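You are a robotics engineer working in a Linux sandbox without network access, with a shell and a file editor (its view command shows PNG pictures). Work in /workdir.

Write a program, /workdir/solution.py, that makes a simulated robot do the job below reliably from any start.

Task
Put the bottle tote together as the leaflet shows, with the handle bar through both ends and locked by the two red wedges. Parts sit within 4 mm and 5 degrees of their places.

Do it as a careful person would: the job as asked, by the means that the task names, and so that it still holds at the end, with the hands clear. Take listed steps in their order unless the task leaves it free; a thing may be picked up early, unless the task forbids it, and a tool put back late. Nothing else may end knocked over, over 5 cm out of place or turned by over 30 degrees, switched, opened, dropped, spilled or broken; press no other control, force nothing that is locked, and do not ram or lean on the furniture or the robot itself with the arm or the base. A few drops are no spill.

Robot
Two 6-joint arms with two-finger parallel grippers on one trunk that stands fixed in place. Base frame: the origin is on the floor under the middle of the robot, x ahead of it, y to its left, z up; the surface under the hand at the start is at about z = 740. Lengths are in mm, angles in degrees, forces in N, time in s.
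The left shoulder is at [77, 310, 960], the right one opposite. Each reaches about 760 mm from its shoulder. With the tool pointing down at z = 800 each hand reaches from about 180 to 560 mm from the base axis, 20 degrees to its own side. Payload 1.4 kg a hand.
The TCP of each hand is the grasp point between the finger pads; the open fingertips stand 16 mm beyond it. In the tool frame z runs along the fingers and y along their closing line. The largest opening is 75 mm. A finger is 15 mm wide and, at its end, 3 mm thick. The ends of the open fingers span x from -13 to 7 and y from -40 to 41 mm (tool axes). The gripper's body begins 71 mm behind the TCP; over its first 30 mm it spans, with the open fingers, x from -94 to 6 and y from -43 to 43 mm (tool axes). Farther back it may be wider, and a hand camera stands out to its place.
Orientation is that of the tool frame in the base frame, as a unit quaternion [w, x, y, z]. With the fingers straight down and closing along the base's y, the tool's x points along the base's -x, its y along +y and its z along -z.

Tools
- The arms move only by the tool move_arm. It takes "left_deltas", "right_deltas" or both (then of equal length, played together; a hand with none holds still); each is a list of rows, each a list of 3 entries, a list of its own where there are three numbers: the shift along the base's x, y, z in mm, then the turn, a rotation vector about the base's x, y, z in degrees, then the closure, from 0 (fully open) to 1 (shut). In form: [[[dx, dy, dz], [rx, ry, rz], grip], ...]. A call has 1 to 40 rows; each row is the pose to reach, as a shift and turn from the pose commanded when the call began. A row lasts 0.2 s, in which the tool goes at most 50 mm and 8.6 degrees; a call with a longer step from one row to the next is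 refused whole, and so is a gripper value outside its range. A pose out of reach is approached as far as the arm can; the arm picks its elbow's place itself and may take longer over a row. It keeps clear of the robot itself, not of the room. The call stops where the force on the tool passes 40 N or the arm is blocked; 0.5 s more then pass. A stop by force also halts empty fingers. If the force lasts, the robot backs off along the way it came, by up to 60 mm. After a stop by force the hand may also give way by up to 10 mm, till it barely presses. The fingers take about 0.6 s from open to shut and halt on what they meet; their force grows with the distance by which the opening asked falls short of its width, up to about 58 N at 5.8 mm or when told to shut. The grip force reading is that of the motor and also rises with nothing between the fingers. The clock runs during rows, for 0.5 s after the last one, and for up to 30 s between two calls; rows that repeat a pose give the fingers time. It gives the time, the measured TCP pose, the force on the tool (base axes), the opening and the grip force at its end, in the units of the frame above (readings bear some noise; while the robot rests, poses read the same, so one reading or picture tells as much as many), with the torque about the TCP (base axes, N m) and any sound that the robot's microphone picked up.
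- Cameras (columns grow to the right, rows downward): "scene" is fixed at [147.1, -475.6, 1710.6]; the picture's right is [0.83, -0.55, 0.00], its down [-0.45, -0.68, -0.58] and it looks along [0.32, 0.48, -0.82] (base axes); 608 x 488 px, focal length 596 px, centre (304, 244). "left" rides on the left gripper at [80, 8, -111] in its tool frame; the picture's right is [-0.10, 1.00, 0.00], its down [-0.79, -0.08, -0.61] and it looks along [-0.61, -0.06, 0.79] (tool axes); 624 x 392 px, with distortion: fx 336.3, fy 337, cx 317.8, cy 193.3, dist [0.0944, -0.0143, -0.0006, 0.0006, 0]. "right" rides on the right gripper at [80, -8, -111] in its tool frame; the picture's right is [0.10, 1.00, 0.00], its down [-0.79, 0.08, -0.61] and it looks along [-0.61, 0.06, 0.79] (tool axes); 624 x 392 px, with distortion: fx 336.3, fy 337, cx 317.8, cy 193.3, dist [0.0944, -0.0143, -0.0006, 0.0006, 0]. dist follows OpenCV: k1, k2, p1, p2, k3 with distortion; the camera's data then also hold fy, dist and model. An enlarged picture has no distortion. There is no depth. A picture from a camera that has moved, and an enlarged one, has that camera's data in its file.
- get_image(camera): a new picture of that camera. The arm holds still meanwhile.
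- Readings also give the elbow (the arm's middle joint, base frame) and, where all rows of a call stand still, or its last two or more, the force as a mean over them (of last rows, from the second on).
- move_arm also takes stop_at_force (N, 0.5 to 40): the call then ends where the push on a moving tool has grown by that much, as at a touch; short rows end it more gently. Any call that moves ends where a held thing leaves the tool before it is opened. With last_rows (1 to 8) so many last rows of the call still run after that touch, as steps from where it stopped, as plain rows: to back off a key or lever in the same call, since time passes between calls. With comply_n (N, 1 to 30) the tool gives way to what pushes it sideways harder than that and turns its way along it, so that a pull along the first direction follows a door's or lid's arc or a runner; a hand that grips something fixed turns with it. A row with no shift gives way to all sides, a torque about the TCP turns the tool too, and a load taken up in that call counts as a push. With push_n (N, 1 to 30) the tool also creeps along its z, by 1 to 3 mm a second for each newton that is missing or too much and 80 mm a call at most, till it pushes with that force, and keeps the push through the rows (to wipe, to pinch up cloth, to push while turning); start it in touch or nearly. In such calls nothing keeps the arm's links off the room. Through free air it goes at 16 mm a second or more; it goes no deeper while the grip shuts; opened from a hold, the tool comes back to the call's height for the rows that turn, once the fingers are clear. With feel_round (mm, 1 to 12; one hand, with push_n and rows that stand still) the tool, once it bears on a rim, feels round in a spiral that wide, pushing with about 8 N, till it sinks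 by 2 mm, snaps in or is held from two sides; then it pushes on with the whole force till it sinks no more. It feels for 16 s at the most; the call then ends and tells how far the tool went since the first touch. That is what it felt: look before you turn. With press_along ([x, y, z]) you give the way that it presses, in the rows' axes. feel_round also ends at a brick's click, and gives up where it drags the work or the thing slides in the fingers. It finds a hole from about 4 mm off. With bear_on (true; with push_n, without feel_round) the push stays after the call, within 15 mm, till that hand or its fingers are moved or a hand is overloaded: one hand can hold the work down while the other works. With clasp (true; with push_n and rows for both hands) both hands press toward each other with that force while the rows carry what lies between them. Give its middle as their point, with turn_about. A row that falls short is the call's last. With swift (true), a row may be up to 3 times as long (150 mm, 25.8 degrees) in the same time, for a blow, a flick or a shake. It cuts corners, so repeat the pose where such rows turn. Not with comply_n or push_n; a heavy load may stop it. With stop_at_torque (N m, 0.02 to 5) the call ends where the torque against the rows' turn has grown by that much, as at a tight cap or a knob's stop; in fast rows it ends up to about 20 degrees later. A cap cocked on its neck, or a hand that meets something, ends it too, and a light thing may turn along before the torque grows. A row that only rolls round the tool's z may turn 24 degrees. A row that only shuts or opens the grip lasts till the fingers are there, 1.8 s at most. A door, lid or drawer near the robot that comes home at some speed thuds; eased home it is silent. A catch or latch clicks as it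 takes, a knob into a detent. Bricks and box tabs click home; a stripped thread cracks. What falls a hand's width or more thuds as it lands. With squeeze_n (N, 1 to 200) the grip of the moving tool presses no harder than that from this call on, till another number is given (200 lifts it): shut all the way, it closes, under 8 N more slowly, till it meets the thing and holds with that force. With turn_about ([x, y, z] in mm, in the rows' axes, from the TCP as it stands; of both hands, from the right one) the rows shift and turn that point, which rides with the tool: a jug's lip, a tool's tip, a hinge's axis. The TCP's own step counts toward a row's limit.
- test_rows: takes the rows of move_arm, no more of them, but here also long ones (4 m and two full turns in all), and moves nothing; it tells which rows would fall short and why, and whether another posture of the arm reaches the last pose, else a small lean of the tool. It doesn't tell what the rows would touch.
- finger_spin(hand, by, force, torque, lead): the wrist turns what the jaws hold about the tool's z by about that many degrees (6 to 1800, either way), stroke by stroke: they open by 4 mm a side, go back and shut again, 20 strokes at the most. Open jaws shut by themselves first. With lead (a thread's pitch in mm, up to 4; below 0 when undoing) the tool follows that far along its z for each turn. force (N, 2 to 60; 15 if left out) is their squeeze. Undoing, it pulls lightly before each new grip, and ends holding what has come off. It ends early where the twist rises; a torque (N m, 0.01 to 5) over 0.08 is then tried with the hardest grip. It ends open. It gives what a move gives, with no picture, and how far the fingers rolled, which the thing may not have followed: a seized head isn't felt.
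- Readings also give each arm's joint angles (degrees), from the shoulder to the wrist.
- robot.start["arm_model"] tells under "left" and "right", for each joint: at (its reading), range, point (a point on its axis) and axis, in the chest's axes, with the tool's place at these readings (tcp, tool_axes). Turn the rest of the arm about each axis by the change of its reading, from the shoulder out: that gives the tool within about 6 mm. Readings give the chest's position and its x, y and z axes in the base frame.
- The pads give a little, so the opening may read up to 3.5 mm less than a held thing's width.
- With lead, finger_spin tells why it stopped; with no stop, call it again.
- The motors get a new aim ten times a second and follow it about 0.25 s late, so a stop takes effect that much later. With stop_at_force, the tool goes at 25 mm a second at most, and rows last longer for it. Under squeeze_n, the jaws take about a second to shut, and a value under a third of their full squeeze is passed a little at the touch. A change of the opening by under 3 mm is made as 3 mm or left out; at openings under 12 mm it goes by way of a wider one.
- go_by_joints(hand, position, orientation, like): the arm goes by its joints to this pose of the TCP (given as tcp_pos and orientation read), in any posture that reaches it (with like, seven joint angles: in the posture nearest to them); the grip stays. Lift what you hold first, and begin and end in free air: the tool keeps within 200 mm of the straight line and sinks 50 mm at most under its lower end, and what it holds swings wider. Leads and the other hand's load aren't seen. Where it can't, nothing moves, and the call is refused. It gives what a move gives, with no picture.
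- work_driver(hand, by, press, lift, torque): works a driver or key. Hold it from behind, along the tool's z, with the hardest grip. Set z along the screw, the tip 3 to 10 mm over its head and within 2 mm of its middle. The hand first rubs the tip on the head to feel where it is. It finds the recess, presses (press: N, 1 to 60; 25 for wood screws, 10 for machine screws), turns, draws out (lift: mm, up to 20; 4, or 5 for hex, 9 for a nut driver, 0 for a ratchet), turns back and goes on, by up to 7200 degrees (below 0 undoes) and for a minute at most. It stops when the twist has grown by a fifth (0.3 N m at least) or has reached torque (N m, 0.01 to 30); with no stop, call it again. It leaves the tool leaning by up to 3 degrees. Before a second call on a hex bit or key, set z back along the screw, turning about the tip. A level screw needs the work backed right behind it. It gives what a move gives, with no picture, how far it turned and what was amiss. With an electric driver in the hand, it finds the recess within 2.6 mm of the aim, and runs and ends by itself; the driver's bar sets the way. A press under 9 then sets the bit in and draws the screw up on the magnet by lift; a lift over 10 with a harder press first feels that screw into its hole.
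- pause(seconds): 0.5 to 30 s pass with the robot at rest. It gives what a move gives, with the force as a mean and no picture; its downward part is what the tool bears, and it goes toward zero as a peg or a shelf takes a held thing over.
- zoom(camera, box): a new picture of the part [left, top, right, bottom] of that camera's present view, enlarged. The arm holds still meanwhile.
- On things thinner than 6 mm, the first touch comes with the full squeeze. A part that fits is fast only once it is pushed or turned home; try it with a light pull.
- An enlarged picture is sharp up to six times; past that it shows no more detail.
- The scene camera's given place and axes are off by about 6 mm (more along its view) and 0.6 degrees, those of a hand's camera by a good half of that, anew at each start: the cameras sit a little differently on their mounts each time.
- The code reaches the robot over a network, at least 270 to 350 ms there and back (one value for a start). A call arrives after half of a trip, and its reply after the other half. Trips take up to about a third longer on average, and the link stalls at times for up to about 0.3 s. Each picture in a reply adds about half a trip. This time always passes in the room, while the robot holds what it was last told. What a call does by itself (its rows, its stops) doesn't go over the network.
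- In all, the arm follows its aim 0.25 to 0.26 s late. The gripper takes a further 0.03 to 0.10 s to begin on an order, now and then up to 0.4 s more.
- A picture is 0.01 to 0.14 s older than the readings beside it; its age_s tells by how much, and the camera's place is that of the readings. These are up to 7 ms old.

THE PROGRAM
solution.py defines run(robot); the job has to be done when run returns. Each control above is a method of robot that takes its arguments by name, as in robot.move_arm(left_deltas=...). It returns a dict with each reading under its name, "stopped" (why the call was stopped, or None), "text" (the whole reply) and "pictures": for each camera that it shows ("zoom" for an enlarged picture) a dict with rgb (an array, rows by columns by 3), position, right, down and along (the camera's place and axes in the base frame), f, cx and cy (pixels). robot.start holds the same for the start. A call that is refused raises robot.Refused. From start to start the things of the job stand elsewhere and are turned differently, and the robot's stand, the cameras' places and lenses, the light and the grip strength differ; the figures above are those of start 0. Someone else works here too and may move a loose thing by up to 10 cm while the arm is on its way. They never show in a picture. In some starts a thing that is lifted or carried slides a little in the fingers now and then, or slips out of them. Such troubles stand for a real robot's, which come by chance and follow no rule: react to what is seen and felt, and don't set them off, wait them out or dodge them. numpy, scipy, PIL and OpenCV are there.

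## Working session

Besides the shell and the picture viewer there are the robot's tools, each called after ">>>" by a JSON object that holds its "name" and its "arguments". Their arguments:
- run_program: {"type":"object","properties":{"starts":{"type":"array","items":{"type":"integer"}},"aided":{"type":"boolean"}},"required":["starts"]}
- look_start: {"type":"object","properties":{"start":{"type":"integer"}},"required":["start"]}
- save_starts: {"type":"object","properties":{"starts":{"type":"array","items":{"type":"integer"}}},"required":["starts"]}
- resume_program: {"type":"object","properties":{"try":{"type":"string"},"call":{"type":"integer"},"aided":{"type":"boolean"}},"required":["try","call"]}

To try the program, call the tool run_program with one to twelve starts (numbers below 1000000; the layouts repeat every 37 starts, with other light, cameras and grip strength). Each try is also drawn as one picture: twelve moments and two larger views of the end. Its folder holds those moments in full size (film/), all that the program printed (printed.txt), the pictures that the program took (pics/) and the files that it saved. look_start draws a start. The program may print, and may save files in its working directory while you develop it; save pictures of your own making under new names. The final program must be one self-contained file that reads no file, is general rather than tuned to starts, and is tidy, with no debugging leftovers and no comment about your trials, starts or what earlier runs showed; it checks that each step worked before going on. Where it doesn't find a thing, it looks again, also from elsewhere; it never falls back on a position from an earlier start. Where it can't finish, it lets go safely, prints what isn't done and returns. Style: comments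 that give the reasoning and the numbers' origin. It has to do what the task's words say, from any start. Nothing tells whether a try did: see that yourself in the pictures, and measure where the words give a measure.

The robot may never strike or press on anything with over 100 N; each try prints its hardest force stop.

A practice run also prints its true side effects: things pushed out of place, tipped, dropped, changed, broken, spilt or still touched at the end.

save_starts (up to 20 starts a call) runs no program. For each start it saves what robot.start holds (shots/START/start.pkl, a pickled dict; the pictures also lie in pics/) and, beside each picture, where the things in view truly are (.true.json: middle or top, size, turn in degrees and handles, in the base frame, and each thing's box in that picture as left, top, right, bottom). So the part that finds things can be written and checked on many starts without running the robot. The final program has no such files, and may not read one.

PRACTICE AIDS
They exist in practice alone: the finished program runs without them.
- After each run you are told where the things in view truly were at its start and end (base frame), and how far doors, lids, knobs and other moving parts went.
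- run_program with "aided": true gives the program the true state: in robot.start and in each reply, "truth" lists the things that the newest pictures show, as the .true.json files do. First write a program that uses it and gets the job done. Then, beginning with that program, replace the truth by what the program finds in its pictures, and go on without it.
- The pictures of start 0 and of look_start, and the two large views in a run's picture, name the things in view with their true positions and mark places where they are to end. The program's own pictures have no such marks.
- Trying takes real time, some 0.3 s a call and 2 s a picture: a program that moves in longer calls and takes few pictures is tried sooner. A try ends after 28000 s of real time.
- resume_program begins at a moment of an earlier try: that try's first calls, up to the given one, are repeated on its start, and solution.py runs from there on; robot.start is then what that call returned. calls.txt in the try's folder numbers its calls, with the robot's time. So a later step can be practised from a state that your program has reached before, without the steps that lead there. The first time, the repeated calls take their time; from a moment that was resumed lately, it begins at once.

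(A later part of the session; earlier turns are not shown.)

```bash
cd /workdir && cat src/50_plan.py
```

```text
# ---------------------------------------------------------------------------
# Planning.  Costs are rough marks for risk: a few for a cramped, stretched or
# lopsided grasp, five for passing the part to the other hand.
# ---------------------------------------------------------------------------

BACK = 60           # mm along the fingers at which the open hand stands ready, if its reach allows
HANDOVER_COST = 5


def backed(T, by=BACK):
    return T @ pose(-by * Z)


class Grasps:
    """Tool poses in a part's frame at which the pads lie flat on it, with their widths and costs."""

    # Points in the tool's x-z plane: the pad, the finger behind it, and what has to stay off the part.
    PAD = [(x, z) for z, back in ((14, -3), (10, -5), (5, -8), (0, -11), (-5, -15)) for x in (back, 5)]
    SHANK = [(-25, -14), (-10, -14), (6, -14)]
    HAND = [(7, -25), (-15, -25), (-38, -25), (-55, -38), (-75, -48), (-98, -50), (40, -106), (68, -93), (108, -93)]

    def __init__(self, poses, widths, costs):
        self.poses, self.widths, self.costs = poses, widths, costs

    @classmethod
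    def of(cls, solid):
        return cls(*(np.concatenate(column) for column in zip(*(cls._across(solid, axis) for axis in range(3)))))

    @classmethod
    def _across(cls, solid, axis):
        u, v = (axis + 1) % 3, (axis + 2) % 3
        U, V, N = np.eye(3)[[u, v, axis]]
        low, size = solid.corners.min(0), solid.size
        # Maps of where the two fingers would meet the part, by rays from so far away that they are parallel.
        cells = np.mgrid[-0.5:size[u] + 1, -0.5:size[v] + 1]
        flat = (cells[0] + low[u])[..., None] * U + (cells[1] + low[v])[..., None] * V
        faces = []
        for side in (1, -1):
            origin = solid.centre + side * 1e7 * N
            faces.append((1 - solid.hit(origin, flat.reshape(-1, 3) - origin)[0]).reshape(cells[0].shape) * side * origin[axis])
        # Sites for the fingertips, closer together towards the part's edges, where room is short.
        even = [np.linspace(-1, 1, 2 * int(size[k] / np.clip(size[k] / 14, 2, 8) / 2) + 1) for k in (u, v)]
        sites = box(*(1.3 * t - 0.3 * t ** 3 for t in even), (0,))[:, :2] * (size[[u, v]] / 2 - 1.5) + size[[u, v]] / 2
        found = []
        for angle in np.radians(np.arange(0, 360, 10)):
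            for flip in (1, -1):
                z = np.cos(angle) * U + np.sin(angle) * V
                R = np.c_[np.cross(flip * N, z), flip * N, z]
                tcp = sites - 9 * z[[u, v]]
                points = tcp[:, None] + np.array(cls.PAD + cls.SHANK + cls.HAND) @ R[[u, v]][:, [0, 2]].T
                cell = np.clip(np.floor(points).astype(int) + 1, 0, np.subtract(cells[0].shape, 1))
                heights = np.array([face[cell[..., 0], cell[..., 1]] for face in faces])
                pads, rest = len(cls.PAD), len(cls.PAD + cls.SHANK)
                outer = heights[..., :rest].max(2)
                touch = (heights[..., :pads] > outer[..., None] - 0.5).all(0).mean(1)
                good = (touch >= 0.4) & (outer.sum(0) < 70) & np.isinf(heights[0, :, rest:]).all(1)
                poses = np.tile(pose(turn=R), (good.sum(), 1, 1))
                poses[:, (u, v), 3] = tcp[good] + low[[u, v]]
                poses[:, axis, 3] = (outer[0, good] - outer[1, good]) / 2
                found.append((poses, outer.sum(0)[good], 5 * (1 - touch[good]) ** 2))
        return [np.concatenate(column) for column in zip(*found)]

    def near(self, index, mm, degrees):
        other = self.poses[index]
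        return ((np.linalg.norm(self.poses[:, :3, 3] - other[:3, 3], axis=1) < mm)
                & ((self.poses[:, :3, :3] * other[:3, :3]).sum((1, 2)) > 1 + 2 * np.cos(np.radians(degrees))))


def posture_cost(arm, T, least=3):
    """Marks for coming close to a joint's limit; endless with less than so many degrees to spare."""
    spare = leeway(arm.angles_for(T))
    return np.where(spare >= least, 7 / np.maximum(spare, 3), np.inf)


def lopsidedness(solid, T, grasps):
    """Marks for how far the part's weight hangs to the side of the pads."""
    lever = (solid.filling.mean(0) - grasps[..., :3, 3]) @ np.swapaxes(T[..., :3, :3], -1, -2)
    return np.linalg.norm(lever[..., :2], axis=-1) / 45 + np.linalg.norm(lever, axis=-1) / 150


class Action:
    """Taking a part up or, run backwards, putting it in.  The hand is open at path[0] and shut along the rest."""

    def __init__(self, part, path, obstacles, rooms, cost, way=None):
        self.part, self.path, self.rooms, self.cost, self.way = part, path, rooms, cost, way
        self.with_part, self.without_part = obstacles

    def guess(self, arm, grasps, least):
        """Costs as far as they can be told without measuring the room around the hand."""
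        cost = self.cost + lopsidedness(self.part.solid, self.path[0], grasps.poses)
        posture = np.zeros(len(cost))
        for T, by in ((self.path[0], 0), (self.path[-1], 0), (self.path[0], BACK / 2)):
            still = np.flatnonzero(np.isfinite(posture))
            hands = backed(T @ grasps.poses[still], by)
            posture[still] = np.maximum(posture[still], posture_cost(arm, hands, least))
            reached = np.isfinite(posture[still])
            still, hands = still[reached], hands[reached]
            for solid, side in ((PALM, 0), (FINGERS[0], 1), (FINGERS[1], -1)):
                points = np.vstack([solid.corners, solid.skin[::7]]) + side * (grasps.widths[still, None, None] / 2 + 3) * Y
                points = points @ hands[:, :3, :3].transpose(0, 2, 1) + hands[:, None, :3, 3]
                posture[still[self.without_part.contain(points).any(1)]] = np.inf
        return cost + posture

    def test(self, arm, grasp, width, least):
        """The cost of being cramped, with the opening and the distance to stand back that are the least so."""
        def gap(obstacles, T, opening):
            angles = arm.angles_for(T)
            return obstacles.gap(arm.shape(angles, opening), 18) if leeway(angles) > 0 else -9

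        best = (-9, 0, 0, 0)
        for opening in (min(width + room, WIDE_OPEN) for room in self.rooms):
            room = 10
            for back in BACK * np.arange(6) / 4:
                here = gap(self.with_part, backed(self.path[0] @ grasp, back), opening)
                room = min(room, here)
                if room < max(least, best[0]):
                    break
                # The hand gets to where it stands back, and leaves it, by a free route, which needs more room.
                if back >= BACK / 2:
                    best = max(best, (min(room, here - 7), -abs(back - BACK), opening, back))
        room = best[0]
        for T in self.path[1:]:
            room = min(room, gap(self.without_part, T @ grasp, width)) if room >= least else room
        return (8 / max(room, 1) if room >= least else np.inf), *best[2:]


class Options:
    """The grasps with which an arm can do one of some actions.  The slow tests are made only when asked for."""

    def __init__(self, arm, grasps, actions, strict=True):
        self.arm, self.grasps, self.actions, self.strict = arm, grasps, actions, strict
        # A grasp that is both taken and put with counts twice, so each bears half of its cost.
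        self.guesses = np.array([action.guess(arm, grasps, 3 if strict else 0.5) for action in actions]) + grasps.costs / 2
        self.guess, self.known = self.guesses.min(0), {}

    def grip(self, index):
        """The cheapest grip with a grasp; its cost is endless if none will do."""
        if index not in self.known:
            grasp, width = self.grasps.poses[index], self.grasps.widths[index]
            best = Grip(self.arm, grasp, width, np.inf)
            for k in np.argsort(self.guesses[:, index]):
                if self.guesses[k, index] + 0.8 < best.cost:  # 0.8: what a test adds at the least
                    extra, *clearances = self.actions[k].test(self.arm, grasp, width, 1 if self.strict else -1)
                    if self.guesses[k, index] + extra < best.cost:
                        best = Grip(self.arm, grasp, width, self.guesses[k, index] + extra, self.actions[k], *clearances)
            self.known[index] = best
        return self.known[index]

    def shortlist(self, count):
        """Cheap grips that differ from one another."""
        cost, grips = self.guess + 0.8, []
        for _ in range(700):
            index = cost.argmin()
            if np.isinf(cost[index]) or len(grips) == count:
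                break
            grip = self.grip(index)
            if grip.cost < cost[index] + 0.5:
                grips.append(grip)
                cost[self.grasps.near(index, 28, 35)] = np.inf
            else:
                # Its close neighbours will hardly do better.
                alike = self.grasps.near(index, 3, 5)
                cost[alike] = np.maximum(cost[alike], grip.cost)
        return grips


class Grip:
    """An arm with a grasp, and what it does with it, if anything besides passing the part on."""

    def __init__(self, arm, grasp, width, cost=0, action=None, opening=None, back=BACK):
        self.arm, self.grasp, self.width, self.cost, self.action = arm, grasp, width, cost, action
        self.opening, self.back = min(width + 20, WIDE_OPEN) if opening is None else opening, back

    def in_the_air(self):
        return Grip(self.arm, self.grasp, self.width)


def one_hand_plan(taking, putting, limit):
    """The cheapest grasp that serves for both, as its cost and its first grip."""
    guess, best = taking.guess + putting.guess, (limit, None)
    for _ in range(900):
        index = guess.argmin()
        if guess[index] + 1.6 >= best[0]:  # 1.6: what the two tests add at the least
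            break
        cost = putting.grip(index).cost
        if np.isfinite(cost):
            cost += taking.grip(index).cost
        guess[taking.grasps.near(index, 1 if np.isfinite(cost) else 4, 5)] = np.inf
        if cost < best[0]:
            best = (cost, taking.grip(index))
    return best


MEETING_TURNS = Rotation.random(500, random_state=1).as_matrix()


def meeting(solid, giver, taker, obstacles):
    """The cost and the part's pose for passing it on in front of the robot."""
    def apart(shape):
        """The least gap between the two while one holds the part and the other comes or goes."""
        return min(Obstacles(shape(a, 0)).gap(sum((shape(b, by) for by in (0, BACK / 2, BACK)), []), 25)
                   for a, b in (grips, grips[::-1]))

    grips = giver.in_the_air(), taker.in_the_air()
    room = apart(lambda grip, by: hand_at(backed(grip.grasp, by), grip.opening))
    if room < 12:
        return np.inf, None
    # Clear of the trunk's platform, and no higher than the hands can point down.
    places = box((280, 330, 380), (-120, -40, 40, 120), (920, 980, 1040))
    poses = np.tile(np.eye(4), (len(places), len(MEETING_TURNS), 1, 1))
    poses[..., :3, :3], poses[..., :3, 3] = MEETING_TURNS, places[:, None]
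    poses = giver.arm.stand @ poses.reshape(-1, 4, 4) @ pose(-solid.centre)
    cost = np.full(len(poses), 40 / room - 1.6)
    for grip, by in ((giver, 0), (taker, 0), (giver, BACK), (taker, BACK)):
        cost += (posture_cost(grip.arm, backed(poses @ grip.grasp, by), 6) + lopsidedness(solid, poses, grip.grasp) / 2) / 2
        poses, cost = poses[np.isfinite(cost)], cost[np.isfinite(cost)]
    for index in np.argsort(cost)[:80]:
        def shape(grip, by):
            return grip.arm.shape(grip.arm.angles_for(backed(poses[index] @ grip.grasp, by)), grip.opening)

        whole = sum((shape(grip, by) for grip in grips for by in (0, BACK)), [(solid, poses[index])])
        if obstacles.gap(whole, 30) >= 30 and apart(shape) >= room - 1:
            return cost[index], poses[index]
    return np.inf, None


def relay_plan(solid, firsts, lasts, spares, obstacles, limit):
    """The cheapest chain of grips with one or two handovers: its cost, first two grips and their meeting."""
    chains = [(a, b) for a in firsts for b in lasts if a.arm is not b.arm]
    chains += [(a, b, c) for a in firsts for c in lasts for b in spares if a.arm is c.arm is not b.arm]
    meetings, best = {}, (limit, None)
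    for least, _, grips in sorted((sum(grip.cost for grip in grips) + HANDOVER_COST * (len(grips) - 1), k, grips)
                                  for k, grips in enumerate(chains)):
        if least + 1 >= best[0] or len(meetings) > 1200:
            break
        for pair in zip(grips, grips[1:]):
            if pair not in meetings:
                meetings[pair] = meeting(solid, *pair, obstacles)
            least += meetings[pair][0]
            if least >= best[0]:
                break
        else:
            best = (least, (*grips[:2], meetings[grips[:2]][1]))
    return best


class Route:
    """A way through the air for an arm and its load: a roadmap in joint space whose edges are tested on demand."""

    MARGIN = 18  # mm; less only near the ends, where the hand may be in a tight spot

    def __init__(self, arm, goal, opening, obstacles, margin=MARGIN):
        self.arm, self.opening, self.obstacles, self.margin = arm, opening, obstacles, margin
        self.ends = np.array([arm.angles, goal])
        self.end_gaps = np.array([self.gap(angles) for angles in self.ends])

    def gap(self, angles):
        shape = self.arm.shape(angles, self.opening)
        gap = 60
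        if self.arm.load:
            load = (self.arm.load.solid, shape[2][1] @ self.arm.load.local)
            upper_arm, T = shape[3]
            gap = min(gap, upper_arm.distance(apply(inv(T) @ load[1], load[0].skin)).min())
            shape.append(load)
        return self.obstacles.gap(shape, gap)

    def length(self, a, b):
        return np.linalg.norm((a - b) * Arm.LEVERS, axis=-1)

    def spare(self, angles):
        wanted = self.end_gaps - 1.5 + 0.12 * np.maximum(self.length(self.ends, angles) - 60, 0)
        return self.gap(angles) - min(self.margin, wanted.min())

    def clear(self, a, b):
        length, done = self.length(a, b), 0
        if length > 60 and self.spare((a + b) / 2) < 0:
            return False
        while done < length:
            spare = self.spare(a + (b - a) * done / length)
            if spare < 0:
                return False
            done += 0.8 * spare + 7
        return True

    def corners(self):
        if self.clear(*self.ends):
            return self.ends
        for count in (40, 120):
            tools = np.array([self.arm.links(angles)[-1] for angles in self.ends])[RANDOM.integers(2, size=count)]
            # Ways out of the two ends, mostly upwards or backwards, and places anywhere between them.
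            out = unit(RANDOM.random((count, 1)) * Z - RANDOM.random((count, 1)) ** 2 * tools[:, :3, 2]
                       + RANDOM.normal(size=(count, 3)) * RANDOM.random((count, 1)) ** 2)
            tools[:, :3, 3] += out * RANDOM.uniform(20, 220, (count, 1))
            nodes = np.nan_to_num(self.arm.angles_for(tools), nan=-62)
            middles = (self.ends[0] + RANDOM.random((count, 1)) * (self.ends[1] - self.ends[0])
                       + RANDOM.normal(size=(count, 6)) * (12, 14, 12, 20, 15, 20) - (0, 14, 0, 0, 0, 0))
            nodes = np.clip(np.vstack([nodes, middles]), LIMITS[:, 0] + 2, LIMITS[:, 1] - 2)
            nodes = np.vstack([self.ends] + [node for node in nodes if self.spare(node) > 0])
            lengths = self.length(nodes[:, None], nodes) + 25  # 25: what a corner is worth
            lengths[0, 1] = lengths[1, 0] = np.inf
            tested = set()
            for _ in range(12 * count):
                total, previous = dijkstra(lengths, indices=0, return_predecessors=True)
                if np.isinf(total[1]):
                    break
                path = [1]
                while path[-1]:
                    path.append(previous[path[-1]])
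                for edge in map(frozenset, zip(path, path[1:])):
                    i, j = edge
                    if edge not in tested and not self.clear(nodes[i], nodes[j]):
                        lengths[i, j] = lengths[j, i] = np.inf
                        break
                    tested.add(edge)
                else:
                    return nodes[path[::-1]]
        return []

    def rows(self):
        """Slow near obstacles and corners, since the soft joints stray from a fast path."""
        rows, corners = [], self.corners()
        for a, b in zip(corners, corners[1:]):
            length, done = self.length(a, b) + 1e-6, 0
            while done < length:
                room = self.gap(a + (b - a) * done / length)
                done = min(length, done + np.clip(min(0.9 * room, 12 + 0.6 * min(done, length - done)), 7, 42))
                rows.append(a + (b - a) * done / length)
        return rows


def _sight_turns():
    """Tool orientations, by direction of sight and spin about it, that show a thing above the fingertips."""
    directions = Rotation.from_euler("ZY", [(round_, 90 + down) for round_ in range(0, 360, 20)
                                            for down in (12, 25, 40, 55, 72)], degrees=True).as_matrix()
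    # The fingertips begin 30 degrees off the tool's z, and the picture 8 degrees off it.
    spins = Rotation.from_euler("ZY", [(spin, 22) for spin in range(0, 360, 30)], degrees=True).as_matrix()
    return directions[:, None] @ spins, directions[:, :, 2]


SIGHT_TURNS, SIGHT_LINES = _sight_turns()


def vantages(arm, focus, distances, steepest=0):
    """Joint angles from which the hand's camera looks at the focus, one for each direction and distance."""
    found = []
    for distance in distances:
        poses = np.tile(np.eye(4), (*SIGHT_TURNS.shape[:2], 1, 1))
        poses[..., :3, :3] = SIGHT_TURNS
        poses[..., :3, 3] = focus - distance * SIGHT_LINES[:, None] - SIGHT_TURNS @ arm.mount[:3, 3]
        angles = arm.angles_for(poses[-SIGHT_LINES[:, 2] >= steepest])
        spare = np.minimum(leeway(angles), 12) + RANDOM.random(angles.shape[:2])
        found += [row[k] for row, k, best in zip(angles, spare.argmax(1), spare.max(1)) if best > 5]
    return [found[k] for k in RANDOM.permutation(len(found))]
```

```bash
cd /workdir && cat src/60_eyes.py
```

```text
# ---------------------------------------------------------------------------
# What the robot knows of its bench, and how it keeps that true.
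# ---------------------------------------------------------------------------

BOARD_HEIGHT = 755                                    # the table's 740 mm and the board's 15
PARKED = np.array([62, 0, 0, 80, 0, 0.0])             # of the left arm: swung out beside the table
IN_FINGERS = doubt((2.5, 1, 2.5), (1, 2.5, 1))        # in tool axes: the pads fix a part in three ways only
IN_JOINT = doubt((0.5, 0.5, 0.2), (0.7, 0.5, 0.4))    # a seated part may shift and rock within its play
IN_FRAME = doubt((0.3, 0.3, 0.02), (0.02, 0.02, 0.15))  # the floor has 1 mm of room in its frame
LYING = doubt((3, 3, 1), (2, 2, 2))


def ball(centre, radius):
    return centre + radius * np.vstack([np.eye(3), -np.eye(3)])


class Bench:
    def __init__(self, robot):
        self.robot = robot
        self.floor = Body("floor", FLOOR)
        self.fixtures = [self.floor] + [Body("fixture", solid) for solid in (BOARD, HOLDERS, TABLE, PROPS)]
        self.parts = [Body(name, solid, T) for name, (solid, T) in STORED.items()]
        self.jobs = leaflet()
        self.trunk = Body("trunk", TRUNK)
        self.arms = [Arm(robot, side, self.trunk.T) for side in SHOULDERS]
        self.robot_bodies = [self.trunk] + self.arms[0].bodies + self.arms[1].bodies
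        picture = robot.start["pictures"]["scene"]
        self.scene = Camera("scene", placement(picture), self.trunk, picture)

    @property
    def bodies(self):
        return self.fixtures + [part for part in self.parts if not part.lost]

    @property
    def seated(self):
        return [job.part for job in self.jobs if job.part and not job.part.lost]

    def to_seat(self, part, job):
        """The step that would put the part exactly in its place."""
        return min((step_between(part.T, self.floor.T @ seat, part.centre) for seat in job.seats), key=np.linalg.norm)

    def other(self, arm):
        return self.arms[arm is self.arms[0]]

    def obstacles(self, without=None, arm=None):
        """All that stands on the bench; for an arm that is to move, also the other arm and its load."""
        bodies = [self.trunk] + [body for body in self.bodies if body is not without and body.parent is None]
        if arm:
            other = self.other(arm)
            bodies += other.bodies + [other.load] * (other.load not in (None, without))
        return Obstacles([(body.solid, body.T) for body in bodies])

    # -- moving about ---------------------------------------------------------

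    def travel(self, arm, angles, opening=None, margin=Route.MARGIN):
        if leeway(angles) <= 0:
            raise Trouble(f"the {arm.side} arm can't reach there")
        widest = arm.opening if arm.load or opening is None else max(opening, arm.opening)
        obstacles = self.obstacles(arm=arm)
        for share in (1, 0.7, 0.45):
            rows = Route(arm, angles, widest, obstacles, share * margin).rows()
            if rows:
                arm.lag = np.zeros(6)
                return arm.move(rows, opening, rest=2)
        raise Trouble(f"there is no free way for the {arm.side} arm")

    def parked(self, arm):
        return PARKED * (1 if arm.side == "left" else -1, 1, 1, 1, 1, 1)

    def park(self, arm):
        if not arm.load and np.abs(arm.angles - self.parked(arm)).max() > 5:
            self.travel(arm, self.parked(arm), margin=35)

    # -- looking --------------------------------------------------------------

    def picture(self, camera, around=None):
        """A list of one new view, enlarged to the given points; none if they can't be seen."""
        if around is None:
            picture = self.robot.get_image(camera=camera.name)["pictures"][camera.name]
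        else:
            window = camera.window(around)
            if window is None:
                return []
            picture = self.robot.zoom(camera=camera.name, box=window)["pictures"]["zoom"]
        return [View(camera, picture, self.robot_bodies)]

    def place_camera(self, arm, view, steady):
        """Put the hand where its view matches the steady bodies; the covariance of that, or None if it doesn't."""
        start, best = arm.local, (0, arm.local, None, 0)
        for wider in (0, 1.5, 3.5):
            arm.local = start
            fit = Fit([view], self.bodies, {arm: arm.doubt() + doubt(1.6 * wider, 0.4 * wider)}, steady)
            count, share = fit.support()
            # A wide search finds chance matches too, so it has to do much better.
            if count >= max(1.15 * best[0], 40 if wider else 20) and share >= (0.55 if wider else 0.35):
                best = (count, arm.local, fit.cover, wider)
            if share > 0.7 or fit.sought() < 50:
                break
        _, arm.local, cover, wider = best
        arm.distrust(wider)
        return cover

    def follow(self, part, views, fit):
        """Look farther for a seated part whose edges the fit misses; whether it was found to lean or to have moved."""
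        count, share = fit.support([part])
        if share > 0.6 or fit.sought([part]) < 20:
            return False
        before = part.T
        spread = doubt_about(part.T, doubt((1.5, 1.5, 0.8), (5, 0.7, 1)), part.centre)
        found, share = Fit(views, fit.bodies, {part: spread}, [part]).support()
        if found > 1.25 * count + 5 and share > 0.6:
            return True
        part.T = before
        return False

    def look(self, arms, around=None, sought=None):
        """Take pictures and bring the hands, the sought bodies ({body: covariance}) and the tote up to date."""
        sought = sought or {}
        for job in self.jobs:
            if job.part in self.seated:
                # Gravity settles a part on its seat; without this pull the errors of many looks would add up.
                job.part.T = moved(job.part.T, self.to_seat(job.part, job) * (0.2, 0.2, 0.6, 0.2, 0.2, 0.2), job.part.centre)
        bodies = self.bodies
        steady = [body for body in bodies if body not in sought and body.parent is None]
        expected = {frame: frame.local for frame in [*arms, *sought]}
        views, free, placed, sure = [], {}, {}, []
        for arm in arms:
            own = self.picture(arm.camera, around) if around is not None else []
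            if not own or not arm.sighted and own[0].f > 1.3 * arm.camera.whole.f:
                own = self.picture(arm.camera) + own
            cover = self.place_camera(arm, own[0], steady)
            free[arm] = arm.doubt()
            placed[arm] = free[arm] if cover is None else 4 * cover
            sure += [arm] * (cover is not None)
            views += own
        if around is not None:
            eye = self.scene.T[:3, 3]
            if (cast(eye, around - eye, self.robot_bodies)[0] > 1).mean() > 0.4:
                views += self.picture(self.scene, around)
                free[self.scene] = doubt(0.3, 0.02)
        if sought:
            Fit(views, bodies, {**placed, **sought}, steady + list(sought), expected=expected)
        if self.seated:
            free.update({self.floor: IN_FRAME, **{part: IN_JOINT for part in self.seated}})
        fit = Fit(views, bodies, {**free, **sought}, steady + list(sought), search=False, expected=expected)
        if sure and any([self.follow(part, views, fit) for part in self.seated]):
            fit = Fit(views, bodies, {**free, **sought}, steady + list(sought), search=False, expected=expected)
        fit.learn_tints()
        for arm in arms:
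            if arm in sure or any(self.shown(body, fit) for body in sought):
                arm.learn(fit.doubt_of(arm))
            else:
                arm.refresh()
        return fit

    def shown(self, part, fit):
        """Whether the fit's pictures bear out that the part is where it is believed to be."""
        count, share = fit.support([part])
        return count >= 6 and share >= 0.4 and colour_share(part, fit.views, fit.bodies) >= 0.5

    def find_board(self):
        """Place the robot and the scene camera relative to the board."""
        given = self.scene.local
        for attempt in range(3):
            self.trunk.T, self.scene.local = np.eye(4), given
            view, = self.picture(self.scene)
            for stand in likely_stands(view, self.bodies, BOARD_HEIGHT):
                self.scene.local, self.trunk.pivot = given, inv(stand)[:3, 3]
                self.stand_at(stand)
                fit = Fit([view], self.bodies, {self.trunk: doubt((12, 12, 2), (0.01, 0.01, 2)), self.scene: doubt(7, 0.6)})
                count, share = fit.support()
                if count >= 60 and share >= 0.4:
                    self.stand_at(self.trunk.T)
                    fit.learn_tints()
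                    return
            # The arms may hide the board: raise them and swing them out, further each time.
            for arm in self.arms:
                out = self.parked(arm) * (1 + attempt / 3, 1, 1, 1, 1, 1) - 15 * np.eye(6)[1]
                raised = np.r_[arm.angles[0], out[1:]]
                arm.move(np.vstack([np.linspace(arm.angles, raised, 12)[1:], np.linspace(raised, out, 20)]))
        raise Trouble("the board with the tote's parts isn't to be seen")

    def stand_at(self, T):
        self.trunk.T = T
        for arm in self.arms:
            arm.stand = T
            arm.refresh()

    def overview(self, arm, focus):
        """A picture from well above the focus, from where the arm's errors are least known; a list of one or none."""
        obstacles, choices = self.obstacles(arm=arm), []
        for angles in vantages(arm, focus, (300, 380), steepest=0.6)[:40]:
            with arm.imagined_at(angles):
                news = np.linalg.slogdet(arm.doubt())[1]
                high = arm.T[2, 3] > 130  # above whatever may lie about
            if high and obstacles.gap(arm.shape(angles, WIDE_OPEN), 50) >= 50:
                choices.append((np.linalg.norm((angles - arm.angles) * Arm.LEVERS) / 400 - news, len(choices), angles))
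        if not choices:
            return []
        self.travel(arm, min(choices)[2], WIDE_OPEN, margin=45)
        fit = self.look([arm])
        return [fit.views[0].frozen()] if arm.sighted else []

    def survey(self):
        """Get to know both arms' errors from a few pictures each, and see where every part is."""
        self.find_board()
        views = []
        for arm, side in zip(self.arms, (1, -1)):
            for focus in ((0, 200), (30, 300), (0, 60), (0, 280), (40, 160)):
                views += self.overview(arm, np.array([focus[0], side * focus[1], 20]))
            self.park(arm)
        overhead = [view for y in (-280, 0, 280) for view in self.picture(self.scene, ball(np.array([30, y, 30]), 170))]
        Fit(overhead, self.bodies, {self.scene: doubt(3, 0.2)}).learn_tints()
        views += [view.frozen() for view in overhead]
        Fit(views, self.bodies, {self.floor: doubt((1, 1, 0.1), (0.05, 0.05, 0.4))}, [self.floor])
        # A part that no view can show is taken to be in its holder; it is looked at before it is touched.
        fits = [Fit(views, self.bodies, {part: LYING}, [part]) for part in self.parts]
        for part, fit in zip(self.parts, fits):
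            part.lost = fit.sought() >= 16 and not self.shown(part, fit)
        for part in self.parts:
            if part.lost:
                self.find(part, views)

    def spot(self, part, views):
        """Look for a lost part in the views, first where it last was.  At its true pose some 90 % of its edges are found."""
        def guesses():
            yield from (last, last)
            yield from likely_poses(part.solid, views, self.bodies)

        bodies, last = self.bodies + [part], part.T
        best = (0, last)
        for tried, T in enumerate(guesses()):
            part.T = T
            for mm, roll in ((7, 12), (5, 5), (2, 2))[tried == 0:]:
                spread = doubt_about(pose(turn=part.T[:3, :3]), doubt((2 * mm, mm, mm), (roll, mm / 2, mm / 2)), np.zeros(3))
                fit = Fit(views, bodies, {part: spread}, [part])
            count, share = fit.support()
            if share > max(best[0], 0.66) and count >= 10 + part.solid.radius / 6 and self.shown(part, fit):
                best = (share, part.T)
            if best[0] > (0.85 if tried > 1 else 0.72) and tried % 2:
                break
        part.T, part.lost = best[1], not best[0]
        return not part.lost

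    def find(self, part, views=()):
        """Find a lost part: in the given views, then around where it last was, then all over the table."""
        views, last = list(views), np.r_[part.centre[:2], 0]
        for focus in [None] * bool(views) + [last, last] + [np.array([x, y, 0]) for x in (0, -160, 130) for y in (0, -300, 300)]:
            if focus is not None:
                for arm in sorted(self.arms, key=lambda arm: np.linalg.norm(arm.links(arm.angles)[0][:3, 3] - focus)):
                    if not arm.load:
                        self.park(self.other(arm))
                        views += self.overview(arm, focus)
                views += [view.frozen() for view in self.picture(self.scene, ball(focus, 220))]
            if views and self.spot(part, views[-14:]):
                return
        raise Trouble(f"the {part.name} is nowhere to be seen")

    def post_watcher(self, worker, sweep, angles, focus, mates):
        """Put the free hand where its camera adds the most to what the others see of the worker's load and its mates.

        sweep: the joint angles through which the worker will go; angles: those at which it matters."""
        watcher, part = self.other(worker), worker.load
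        sweep = Obstacles([placed for row in sweep for placed in worker.shape(row, WIDE_OPEN / 2)
                           + [(part.solid, worker.links(row)[-1] @ part.local)]])
        frames = [watcher.camera, worker.camera, part, *mates]
        weights = np.r_[np.zeros(12), np.tile(np.diag(doubt(1, 1.3)), 1 + len(mates))]  # a degree is 1.3 mm at a joint

        def news(camera):
            """About every 25 mm of a clear edge is a measurement to 0.2 mm, or to half a pixel of the enlargement."""
            view = copy.copy(camera.whole)
            view.screens = self.robot_bodies
            marks = Marks(view, self.bodies, self.bodies)
            slopes = marks.slopes(frames) / marks.scale[:, None]
            worth = (np.linalg.norm(marks.span, axis=1) / marks.scale / 25 * np.where(marks.alike, 0.25, 1)
                     * (np.linalg.norm(marks.point - focus, axis=1) < 170) / (0.2 ** 2 + (0.22 / marks.scale) ** 2))
            return slopes.T * worth @ slopes

        obstacles, choices = self.obstacles(), []
        with worker.imagined_at(angles):
            known = inv(block_diag(doubt(2, 0.4), doubt(2, 0.4), doubt(2, 2), *[IN_JOINT] * len(mates))) + news(worker.camera)
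            for row in vantages(watcher, focus, (230, 300, 400)):
                shape = watcher.shape(row, WIDE_OPEN)
                if len(choices) < 70 and sweep.gap(shape, 35) >= 35 and obstacles.gap(shape, 30) >= 30:
                    with watcher.imagined_at(row):
                        left = np.diag(inv(known + news(watcher.camera) + news(self.scene))) @ weights
                    choices.append((left, len(choices), row))
        for _, _, row in sorted(choices)[:3]:
            try:
                self.travel(watcher, row, WIDE_OPEN, margin=28)
                return [watcher]
            except Trouble:
                continue
        self.park(watcher)
        return []
```

```bash
cd /workdir && cat src/70_work.py
```

```text
# ---------------------------------------------------------------------------
# The work.
# ---------------------------------------------------------------------------

class Assembly(Bench):
    def __init__(self, robot):
        super().__init__(robot)
        self.grasps = {}

    # -- planning -------------------------------------------------------------

    def ways_to_take(self, part):
        """Straight up and, where the arm is too short for that, with the part rolled over by the closing fingers."""
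        without = self.obstacles(part)
        obstacles, corners = (self.obstacles(), without), part.solid.corners
        actions = []
        for roll in (0, 7, -7, 14, -14, 21, -21, 28, -28, 35, -35):
            T = moved(part.T, np.r_[0, 0, 0, roll * part.T[:3, 0]], part.centre)
            T = shifted(T, Z * (apply(part.T, corners)[:, 2].min() - apply(T, corners)[:, 2].min()))
            if roll and (part.solid not in (RAIL, BAR) or without.gap([(part.solid, shifted(T, 2 * Z))], 1) < -1):
                continue
            lift = next((lift for lift in (25, 35, 50, 70, 100) if without.gap([(part.solid, shifted(T, lift * Z))], 12) >= 12), 130)
            path = [shifted(T, Z * lift * share) for share in (0, 0.5, 1)]
            actions.append(Action(part, path, obstacles, (22, 11), abs(roll) / 7))
        return actions

    def ways_to_put(self, job, part):
        without, actions = self.obstacles(part), []
        for way in [way for way in job.ways if way.holds(part)] or job.ways:
            with_part = Obstacles(without.placed + [(job.solid, way.at(way.stop))])
            path = [way.at(left) for left in way.stations(way.stop, way.start, 25)]
            actions.append(Action(part, path, (with_part, without), (16, 9), way.cost, way))
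        return actions

    def plan(self, job, parts, holder=None):
        """The next grip towards the job's end: (grip,) to take a part up or put it in, or two and their meeting."""
        if job.solid not in self.grasps:
            self.grasps[job.solid] = Grasps.of(job.solid)
        grasps, best = self.grasps[job.solid], (np.inf, None)
        for part in parts:
            to_put = self.ways_to_put(job, part)
            putting = [Options(arm, grasps, to_put) for arm in self.arms]
            if holder:
                held = Grasps(inv(part.local)[None], np.array([holder.opening + 1]), np.zeros(1))
                grip = Options(holder, held, to_put, strict=False).grip(0)
                best, taking = (grip.cost, (grip,)), []
                firsts = [Grip(holder, grip.grasp, grip.width)]
            else:
                in_joint = any(way.holds(part) for way in job.ways)
                to_take = [Action(part, [part.T], (self.obstacles(), self.obstacles(part)), (22, 11), 0)] if in_joint else self.ways_to_take(part)
                taking = [Options(arm, grasps, to_take) for arm in self.arms]
                for pair in zip(taking, putting):
                    cost, grip = one_hand_plan(*pair, best[0])
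                    best = (cost, (grip,)) if grip else best
            # Below this cost no relay could be cheaper; and a part in its joints is only pushed home.
            if best[0] > HANDOVER_COST + (4 if holder else 8) and not any(way.holds(part) for way in job.ways):
                if not holder:
                    firsts = [grip for options in taking for grip in options.shortlist(36)]
                lasts = [grip for options in putting for grip in options.shortlist(12)]
                plain = RANDOM.permutation(np.flatnonzero(grasps.costs < 0.3))[:16]
                spares = [Grip(arm, grasps.poses[k], grasps.widths[k], 1) for arm in self.arms for k in plain]
                cost, relay = relay_plan(job.solid, firsts, lasts, spares, self.obstacles(part), best[0])
                best = (cost, relay if holder else relay[:1]) if relay else best
        if np.isinf(best[0]):
            raise Trouble(f"there is no grasp that gets the {job.name} to its place")
        return best[1]

    # -- taking ---------------------------------------------------------------

    def in_fingers(self, arm, scale=1):
        return doubt_about(arm.T, IN_FINGERS * scale ** 2, arm.load.centre)

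    def close_in(self, grip, part, hand, arms, spread):
        """Grasp the part; hand is the tool's pose in its frame.  The open hand stands back from there."""
        arm, believed = grip.arm, part.T
        around = ball(apply(part.T, hand[:3, 3]), 110)
        if not self.shown(part, self.look(arms, around, {part: spread})):
            part.T = believed
            if not self.shown(part, self.look(arms, around, {part: 9 * spread})):
                part.lost = part.parent is None
                raise Trouble(f"the {part.name} isn't where it was")
        if np.abs(misplacement(part, believed)).max() > 12:
            raise Trouble(f"the {part.name} has moved")
        hand = part.T @ hand
        for by in (grip.back - 8, 12, 0, 0):
            off = np.linalg.norm(step_between(arm.T, backed(hand, by))[:3])
            if off > 1.2:
                arm.slide([backed(hand, by)], pace=8, rest=1)
                arm.allow_for_lag()
        arm.move(opening=0, rest=3)
        if not max(grip.width - 4.5, THINNEST) < arm.opening < grip.width + 2.5:
            opening = arm.opening
            self.withdraw(grip)
            raise Trouble(f"the fingers shut to {opening:.0f} mm on a width of {grip.width:.0f} mm")
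        part.T = arm.T @ inv(grip.grasp)
        arm.hold(part)

    def withdraw(self, grip, right_by=np.zeros(3)):
        """Take the strain off the arm, open the fingers and draw them back.

        right_by: the way that the barely open fingertips go first, to stand a leaning part upright."""
        arm = grip.arm
        if arm.load:
            arm.let_go()
        arm.lag = np.zeros(6)
        arm.move([arm.angles], rest=1)
        if np.linalg.norm(right_by) > 3:
            arm.move(opening=grip.width + 7, rest=2)
            # Swinging about the wrist takes no more reach.
            wrist = arm.links(arm.angles)[3][:3, 3]
            lever = arm.T[:3, 3] - wrist
            arm.slide([moved(arm.T, np.r_[0, 0, 0, np.degrees(np.cross(lever, right_by) / (lever @ lever))], wrist)], pace=3, rest=2)
        arm.move(opening=grip.opening, rest=2)
        clear = next((by for by in np.arange(grip.back, 0, -8) if leeway(arm.angles_for(backed(arm.T, by))) > 0), 0)
        arm.slide([backed(arm.T, clear)], pace=8, rest=1)

    def take_up(self, grip):
        arm, action, part = grip.arm, grip.action, grip.action.part
        self.park(self.other(arm))
        hand = action.path[0] @ grip.grasp
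        self.travel(arm, arm.angles_for(backed(hand, grip.back)), grip.opening)
        self.close_in(grip, part, inv(part.T) @ hand, [arm], LYING)
        arm.slide([shifted(arm.T, action.path[-1][:3, 3] - action.path[0][:3, 3])], rest=1)

    def hand_over(self, giver, taker, meeting):
        part, giver, taker = giver.arm.load, giver.in_the_air(), taker.in_the_air()
        self.park(taker.arm)
        self.travel(giver.arm, giver.arm.angles_for(meeting @ giver.grasp))
        self.travel(taker.arm, taker.arm.angles_for(backed(part.T @ taker.grasp)), taker.opening)
        self.close_in(taker, part, taker.grasp, self.arms, self.in_fingers(giver.arm))
        self.withdraw(giver)
        self.park(giver.arm)

    # -- putting in -----------------------------------------------------------

    def mate(self, solid, point):
        return min((body for body in [self.floor] + self.seated if body.solid is solid),
                   key=lambda body: np.linalg.norm(body.centre - point))

    def drift(self, job):
        """The shift and yaw that take the job's seat to where its mates really are."""
        middle, rows, offsets = job.seats[0][:3, 3], [0.1 * np.eye(3)], [np.zeros(3)]
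        for solid, point, axes in job.joints:
            mate = self.mate(solid, point)
            seats = next((other.seats for other in self.jobs if other.part is mate), [np.eye(4)])
            seat = max(seats, key=lambda seat: seat[:3, 0] @ mate.T[:3, 0])
            offset = apply(mate.T @ inv(seat), point) - point
            rows.append([[*axis[:2], np.radians(np.cross(point - middle, axis)[2])] for axis in axes])
            offsets.append(np.dot(axes, offset))
        x, y, yaw = np.linalg.lstsq(np.vstack(rows), np.concatenate(offsets), rcond=None)[0]
        return moved(np.eye(4), np.array([x, y, 0, 0, 0, yaw]), middle)

    def put_in(self, job, grip):
        arm, way, part = grip.arm, grip.action.way, grip.arm.load
        if not way.holds(part):
            self.park(self.other(arm))
            self.travel(arm, arm.angles_for(way.at(way.start) @ grip.grasp))
        insertion = Insertion(self, job, arm, way)
        try:
            insertion.run()
        except Trouble:
            if arm.load:
                insertion.advance(way.start)
            raise
        seat, across = self.drift(job) @ way.seat, arm.T[:3, 1]
        pinched = apply(inv(part.local), 10 * Z)
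        self.withdraw(grip, across * (across @ (apply(seat, pinched) - apply(part.T, pinched))))
        fit = self.look(insertion.arms, insertion.around(0), {part: doubt((1.5, 1.5, 1 + way.stop), 2)})
        part.lost = not (self.shown(part, fit) and self.sits(part, job))
        # The parts before it may have been disturbed.
        for other in self.jobs:
            if other.part and not self.sits(other.part, other):
                other.part.lost = True

    def sits(self, part, job):
        """Within 3 mm and 3.5 degrees, which leaves some of the 4 and 5 allowed for what the pictures may be off."""
        step = self.to_seat(part, job)
        return np.linalg.norm(step[:3]) < 3 and np.linalg.norm(step[3:]) < 3.5

    def take_stock(self):
        """Find what is lost and tick off what is in its place; the first job that isn't done, if any."""
        for part in self.parts:
            if part.lost:
                self.find(part)
        for job in self.jobs:
            job.part = next((part for part in self.parts if part.solid is job.solid and part.parent is None and self.sits(part, job)), None)
        holder = next((arm for arm in self.arms if arm.load), None)
        return next((job for job in self.jobs if not job.part and (not holder or holder.load.solid is job.solid)), None), holder

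    def step(self, job, holder):
        """Take up, pass on or put in a part for the job."""
        if holder:
            plan = self.plan(job, [holder.load], holder)
            return self.put_in(job, *plan) if len(plan) == 1 else self.hand_over(*plan)
        loose = [part for part in self.parts if part.solid is job.solid and part not in self.seated]
        in_joint = [part for part in loose if any(way.holds(part) for way in job.ways)]
        self.take_up(*self.plan(job, in_joint or loose))

    def assemble(self):
        self.survey()
        tries = Counter()
        while True:
            job, holder = self.take_stock()
            if not job:
                return
            tries[job] += 1
            if tries[job] > 14:  # a job takes two to four steps
                raise Trouble(f"the {job.name} couldn't be put in")
            try:
                self.step(job, holder)
            except Trouble as trouble:
                print(trouble)


class Insertion:
    """Takes a held part along its way, looking after every step.

    Each small move ends about 0.5 mm off by chance, and the joints allow 0.75 mm.  So the part is lined up
    just before each gate and tried; where it doesn't pass, it is lifted and tried again.  It is never dragged,
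    as the parts that it meets stand loose.  The arm is so soft that a miss presses with 1 or 2 N only."""

    def __init__(self, assembly, job, arm, way):
        self.assembly, self.job, self.arm, self.way, self.part = assembly, job, arm, way, arm.load
        self.mates = list({assembly.mate(solid, point) for solid, point, _ in job.joints} - {assembly.floor})
        self.arms, self.watched = [arm], None  # those whose cameras look on, and the gate that they are set for
        self.misses, self.beyond = 0, 0

    def around(self, left):
        """Points that take in the joints that the part is in or about to enter, and as much of it as is near them."""
        joints = np.array([point for _, point, _ in self.job.joints], float)
        gaps = self.part.solid.distance(apply(inv(self.way.at(left)), joints))
        joints = joints[gaps < gaps.min() + 80]
        corners, middle = apply(self.way.at(left), self.part.solid.corners), joints.mean(0)
        return np.vstack([ball(point, 45) for point in joints] + [middle + np.clip(corners - middle, -110, 110)])

    def goal(self, left):
        return self.assembly.drift(self.job) @ self.way.at(left)

    @property
    def left(self):
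        """The distance that the part's most backward corner still has to go."""
        about = -misplacement(self.part, self.goal(0)).mean(0) @ self.way.heading
        return about - (misplacement(self.part, self.goal(about)) @ self.way.heading).min()

    @property
    def lean(self):
        """How far the mates have been pushed along the way."""
        return (self.goal(0) - self.assembly.floor.T @ self.way.at(0))[:3, 3] @ self.way.heading

    @property
    def astray(self):
        """How far to the side of its way the part's leading end is."""
        heading, off = self.way.heading, misplacement(self.part, self.goal(self.left))
        ahead = apply(self.part.T, self.part.solid.corners) @ heading
        return np.abs((off - np.outer(off @ heading, heading))[ahead > ahead.max() - 22]).max()

    def measure(self, scale=0.4):
        assembly, believed = self.assembly, self.part.local
        for scale in (scale, 3):
            self.part.local = believed
            fit = assembly.look(self.arms, self.around(self.left), {self.part: assembly.in_fingers(self.arm, scale)})
            if assembly.shown(self.part, fit):
                return
        self.part.local = believed
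        raise Trouble(f"the {self.job.name} can't be made out in the hand")

    def advance(self, *stops, aside=np.zeros(3)):
        """Go along the way till these distances are left, one after another."""
        stations = [self.left]
        for stop in stops:
            stations += self.way.stations(stations[-1], stop, 5 if abs(stations[-1] - stop) > 15 else 2)[1:]
        self.arm.slide([shifted(self.goal(left), aside) @ inv(self.part.local) for left in stations[1:]], rest=1)

    def scatter(self):
        """After a few misses the pictures are suspect, and the aim is scattered more and more."""
        return np.cross(self.way.heading, RANDOM.normal(size=3)) * min(0.12 * self.misses, 1.2)

    def post_watcher(self, gate):
        way, arm = self.way, self.arm

        def angles(left, by=0):
            return arm.angles_for(backed(way.at(left) @ inv(self.part.local), by))

        sweep = [angles(left) for left in way.stations(way.start, way.stop, 40)] + [angles(way.stop, BACK)]
        if leeway(angles(gate + 3)) > -5:
            self.arms = [arm] + self.assembly.post_watcher(arm, [row for row in sweep if leeway(row) > -5], angles(gate + 3),
                                                           self.around(gate).mean(0), self.mates)
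        self.watched = gate

    def circle(self, gate):
        """The floor stands firm in its frame, so a part may bear on it lightly and circle till it drops in."""
        share = np.linspace(0, 1, 34)
        radius = min(1.5 + 0.25 * self.misses, 3) * np.sin(np.pi * share)
        asides = radius[:, None] * np.c_[np.cos(25 * share), np.sin(25 * share), 0 * share]
        lefts = gate + np.interp(share, (0, 0.12, 0.85, 1), (2, -2, -4, -6))
        self.arm.slide([shifted(self.goal(left), aside) @ inv(self.part.local) for left, aside in zip(lefts, asides)], rest=1)

    def try_gate(self, gate):
        """Try up to three times, by the readings alone, to get 6 mm past a gate; else end 3 mm before it."""
        for _ in range(3):
            if self.astray > 1.5 or self.left < gate + 1.5:
                self.advance(gate + 3)
            if self.mates:
                self.advance(gate + 2, gate - 6, aside=self.scatter())
            else:
                self.circle(gate)
            if self.left < gate - 2.5:
                return
            self.misses += 1
        self.advance(gate + 3)

    def push_home(self):
        """Push a little beyond the stop; whether the part is there.  The more pushes it has withstood, the
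        more of what seems to be left is put down to the pictures."""
        stop = self.way.stop
        if self.misses and self.left > stop + 3:
            self.advance(self.left + 3)
        self.advance(stop - min(3 + self.misses, 7), aside=self.scatter())
        self.measure()
        self.misses += 1
        return self.left < stop + min(1 + 0.75 * self.misses, 3.25)

    def centre(self):
        """Bring the bar a step nearer to lying evenly in upright ends; whether it does.

        The least friction takes the ends' tops along by some 7 mm.  So the bar is first centred in the leaning
        ends and then drawn back together with them."""
        if abs(self.left) > 1:
            self.beyond = np.clip(self.beyond + self.left, -8, 8) if self.misses else 0
            self.advance(-self.beyond)
            self.misses += 1
        else:
            self.advance(self.lean)
            self.beyond, self.misses = 0, 0
        self.measure()
        return abs(self.left) < 1 and abs(self.lean) < 1.5

    def run(self):
        way, stage = self.way, None
        self.post_watcher(way.gates[-1] if self.left < way.gates[-1] + 100 else way.gates[0])
        self.measure(1.5)
        for _ in range(30):
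            left = self.left
            gate = next((gate for gate in way.gates if gate < left + 2.5), None)
            self.misses, stage = self.misses if gate == stage else 0, gate
            if gate is None:
                if self.push_home() if way.bottoms else self.centre():
                    return
                continue
            if abs(gate - self.watched) > 100:
                self.post_watcher(gate)
            if left > gate + 10:
                self.advance(max(gate + 5, left - 50))
                self.arm.allow_for_lag()
            else:
                self.try_gate(gate)
            self.measure()
        raise Trouble(f"the {self.job.name} doesn't go in")


def run(robot):
    assembly = Assembly(robot)
    try:
        assembly.assemble()
    except Trouble as trouble:
        print(trouble)
    for arm in assembly.arms:
        assembly.park(arm)
```

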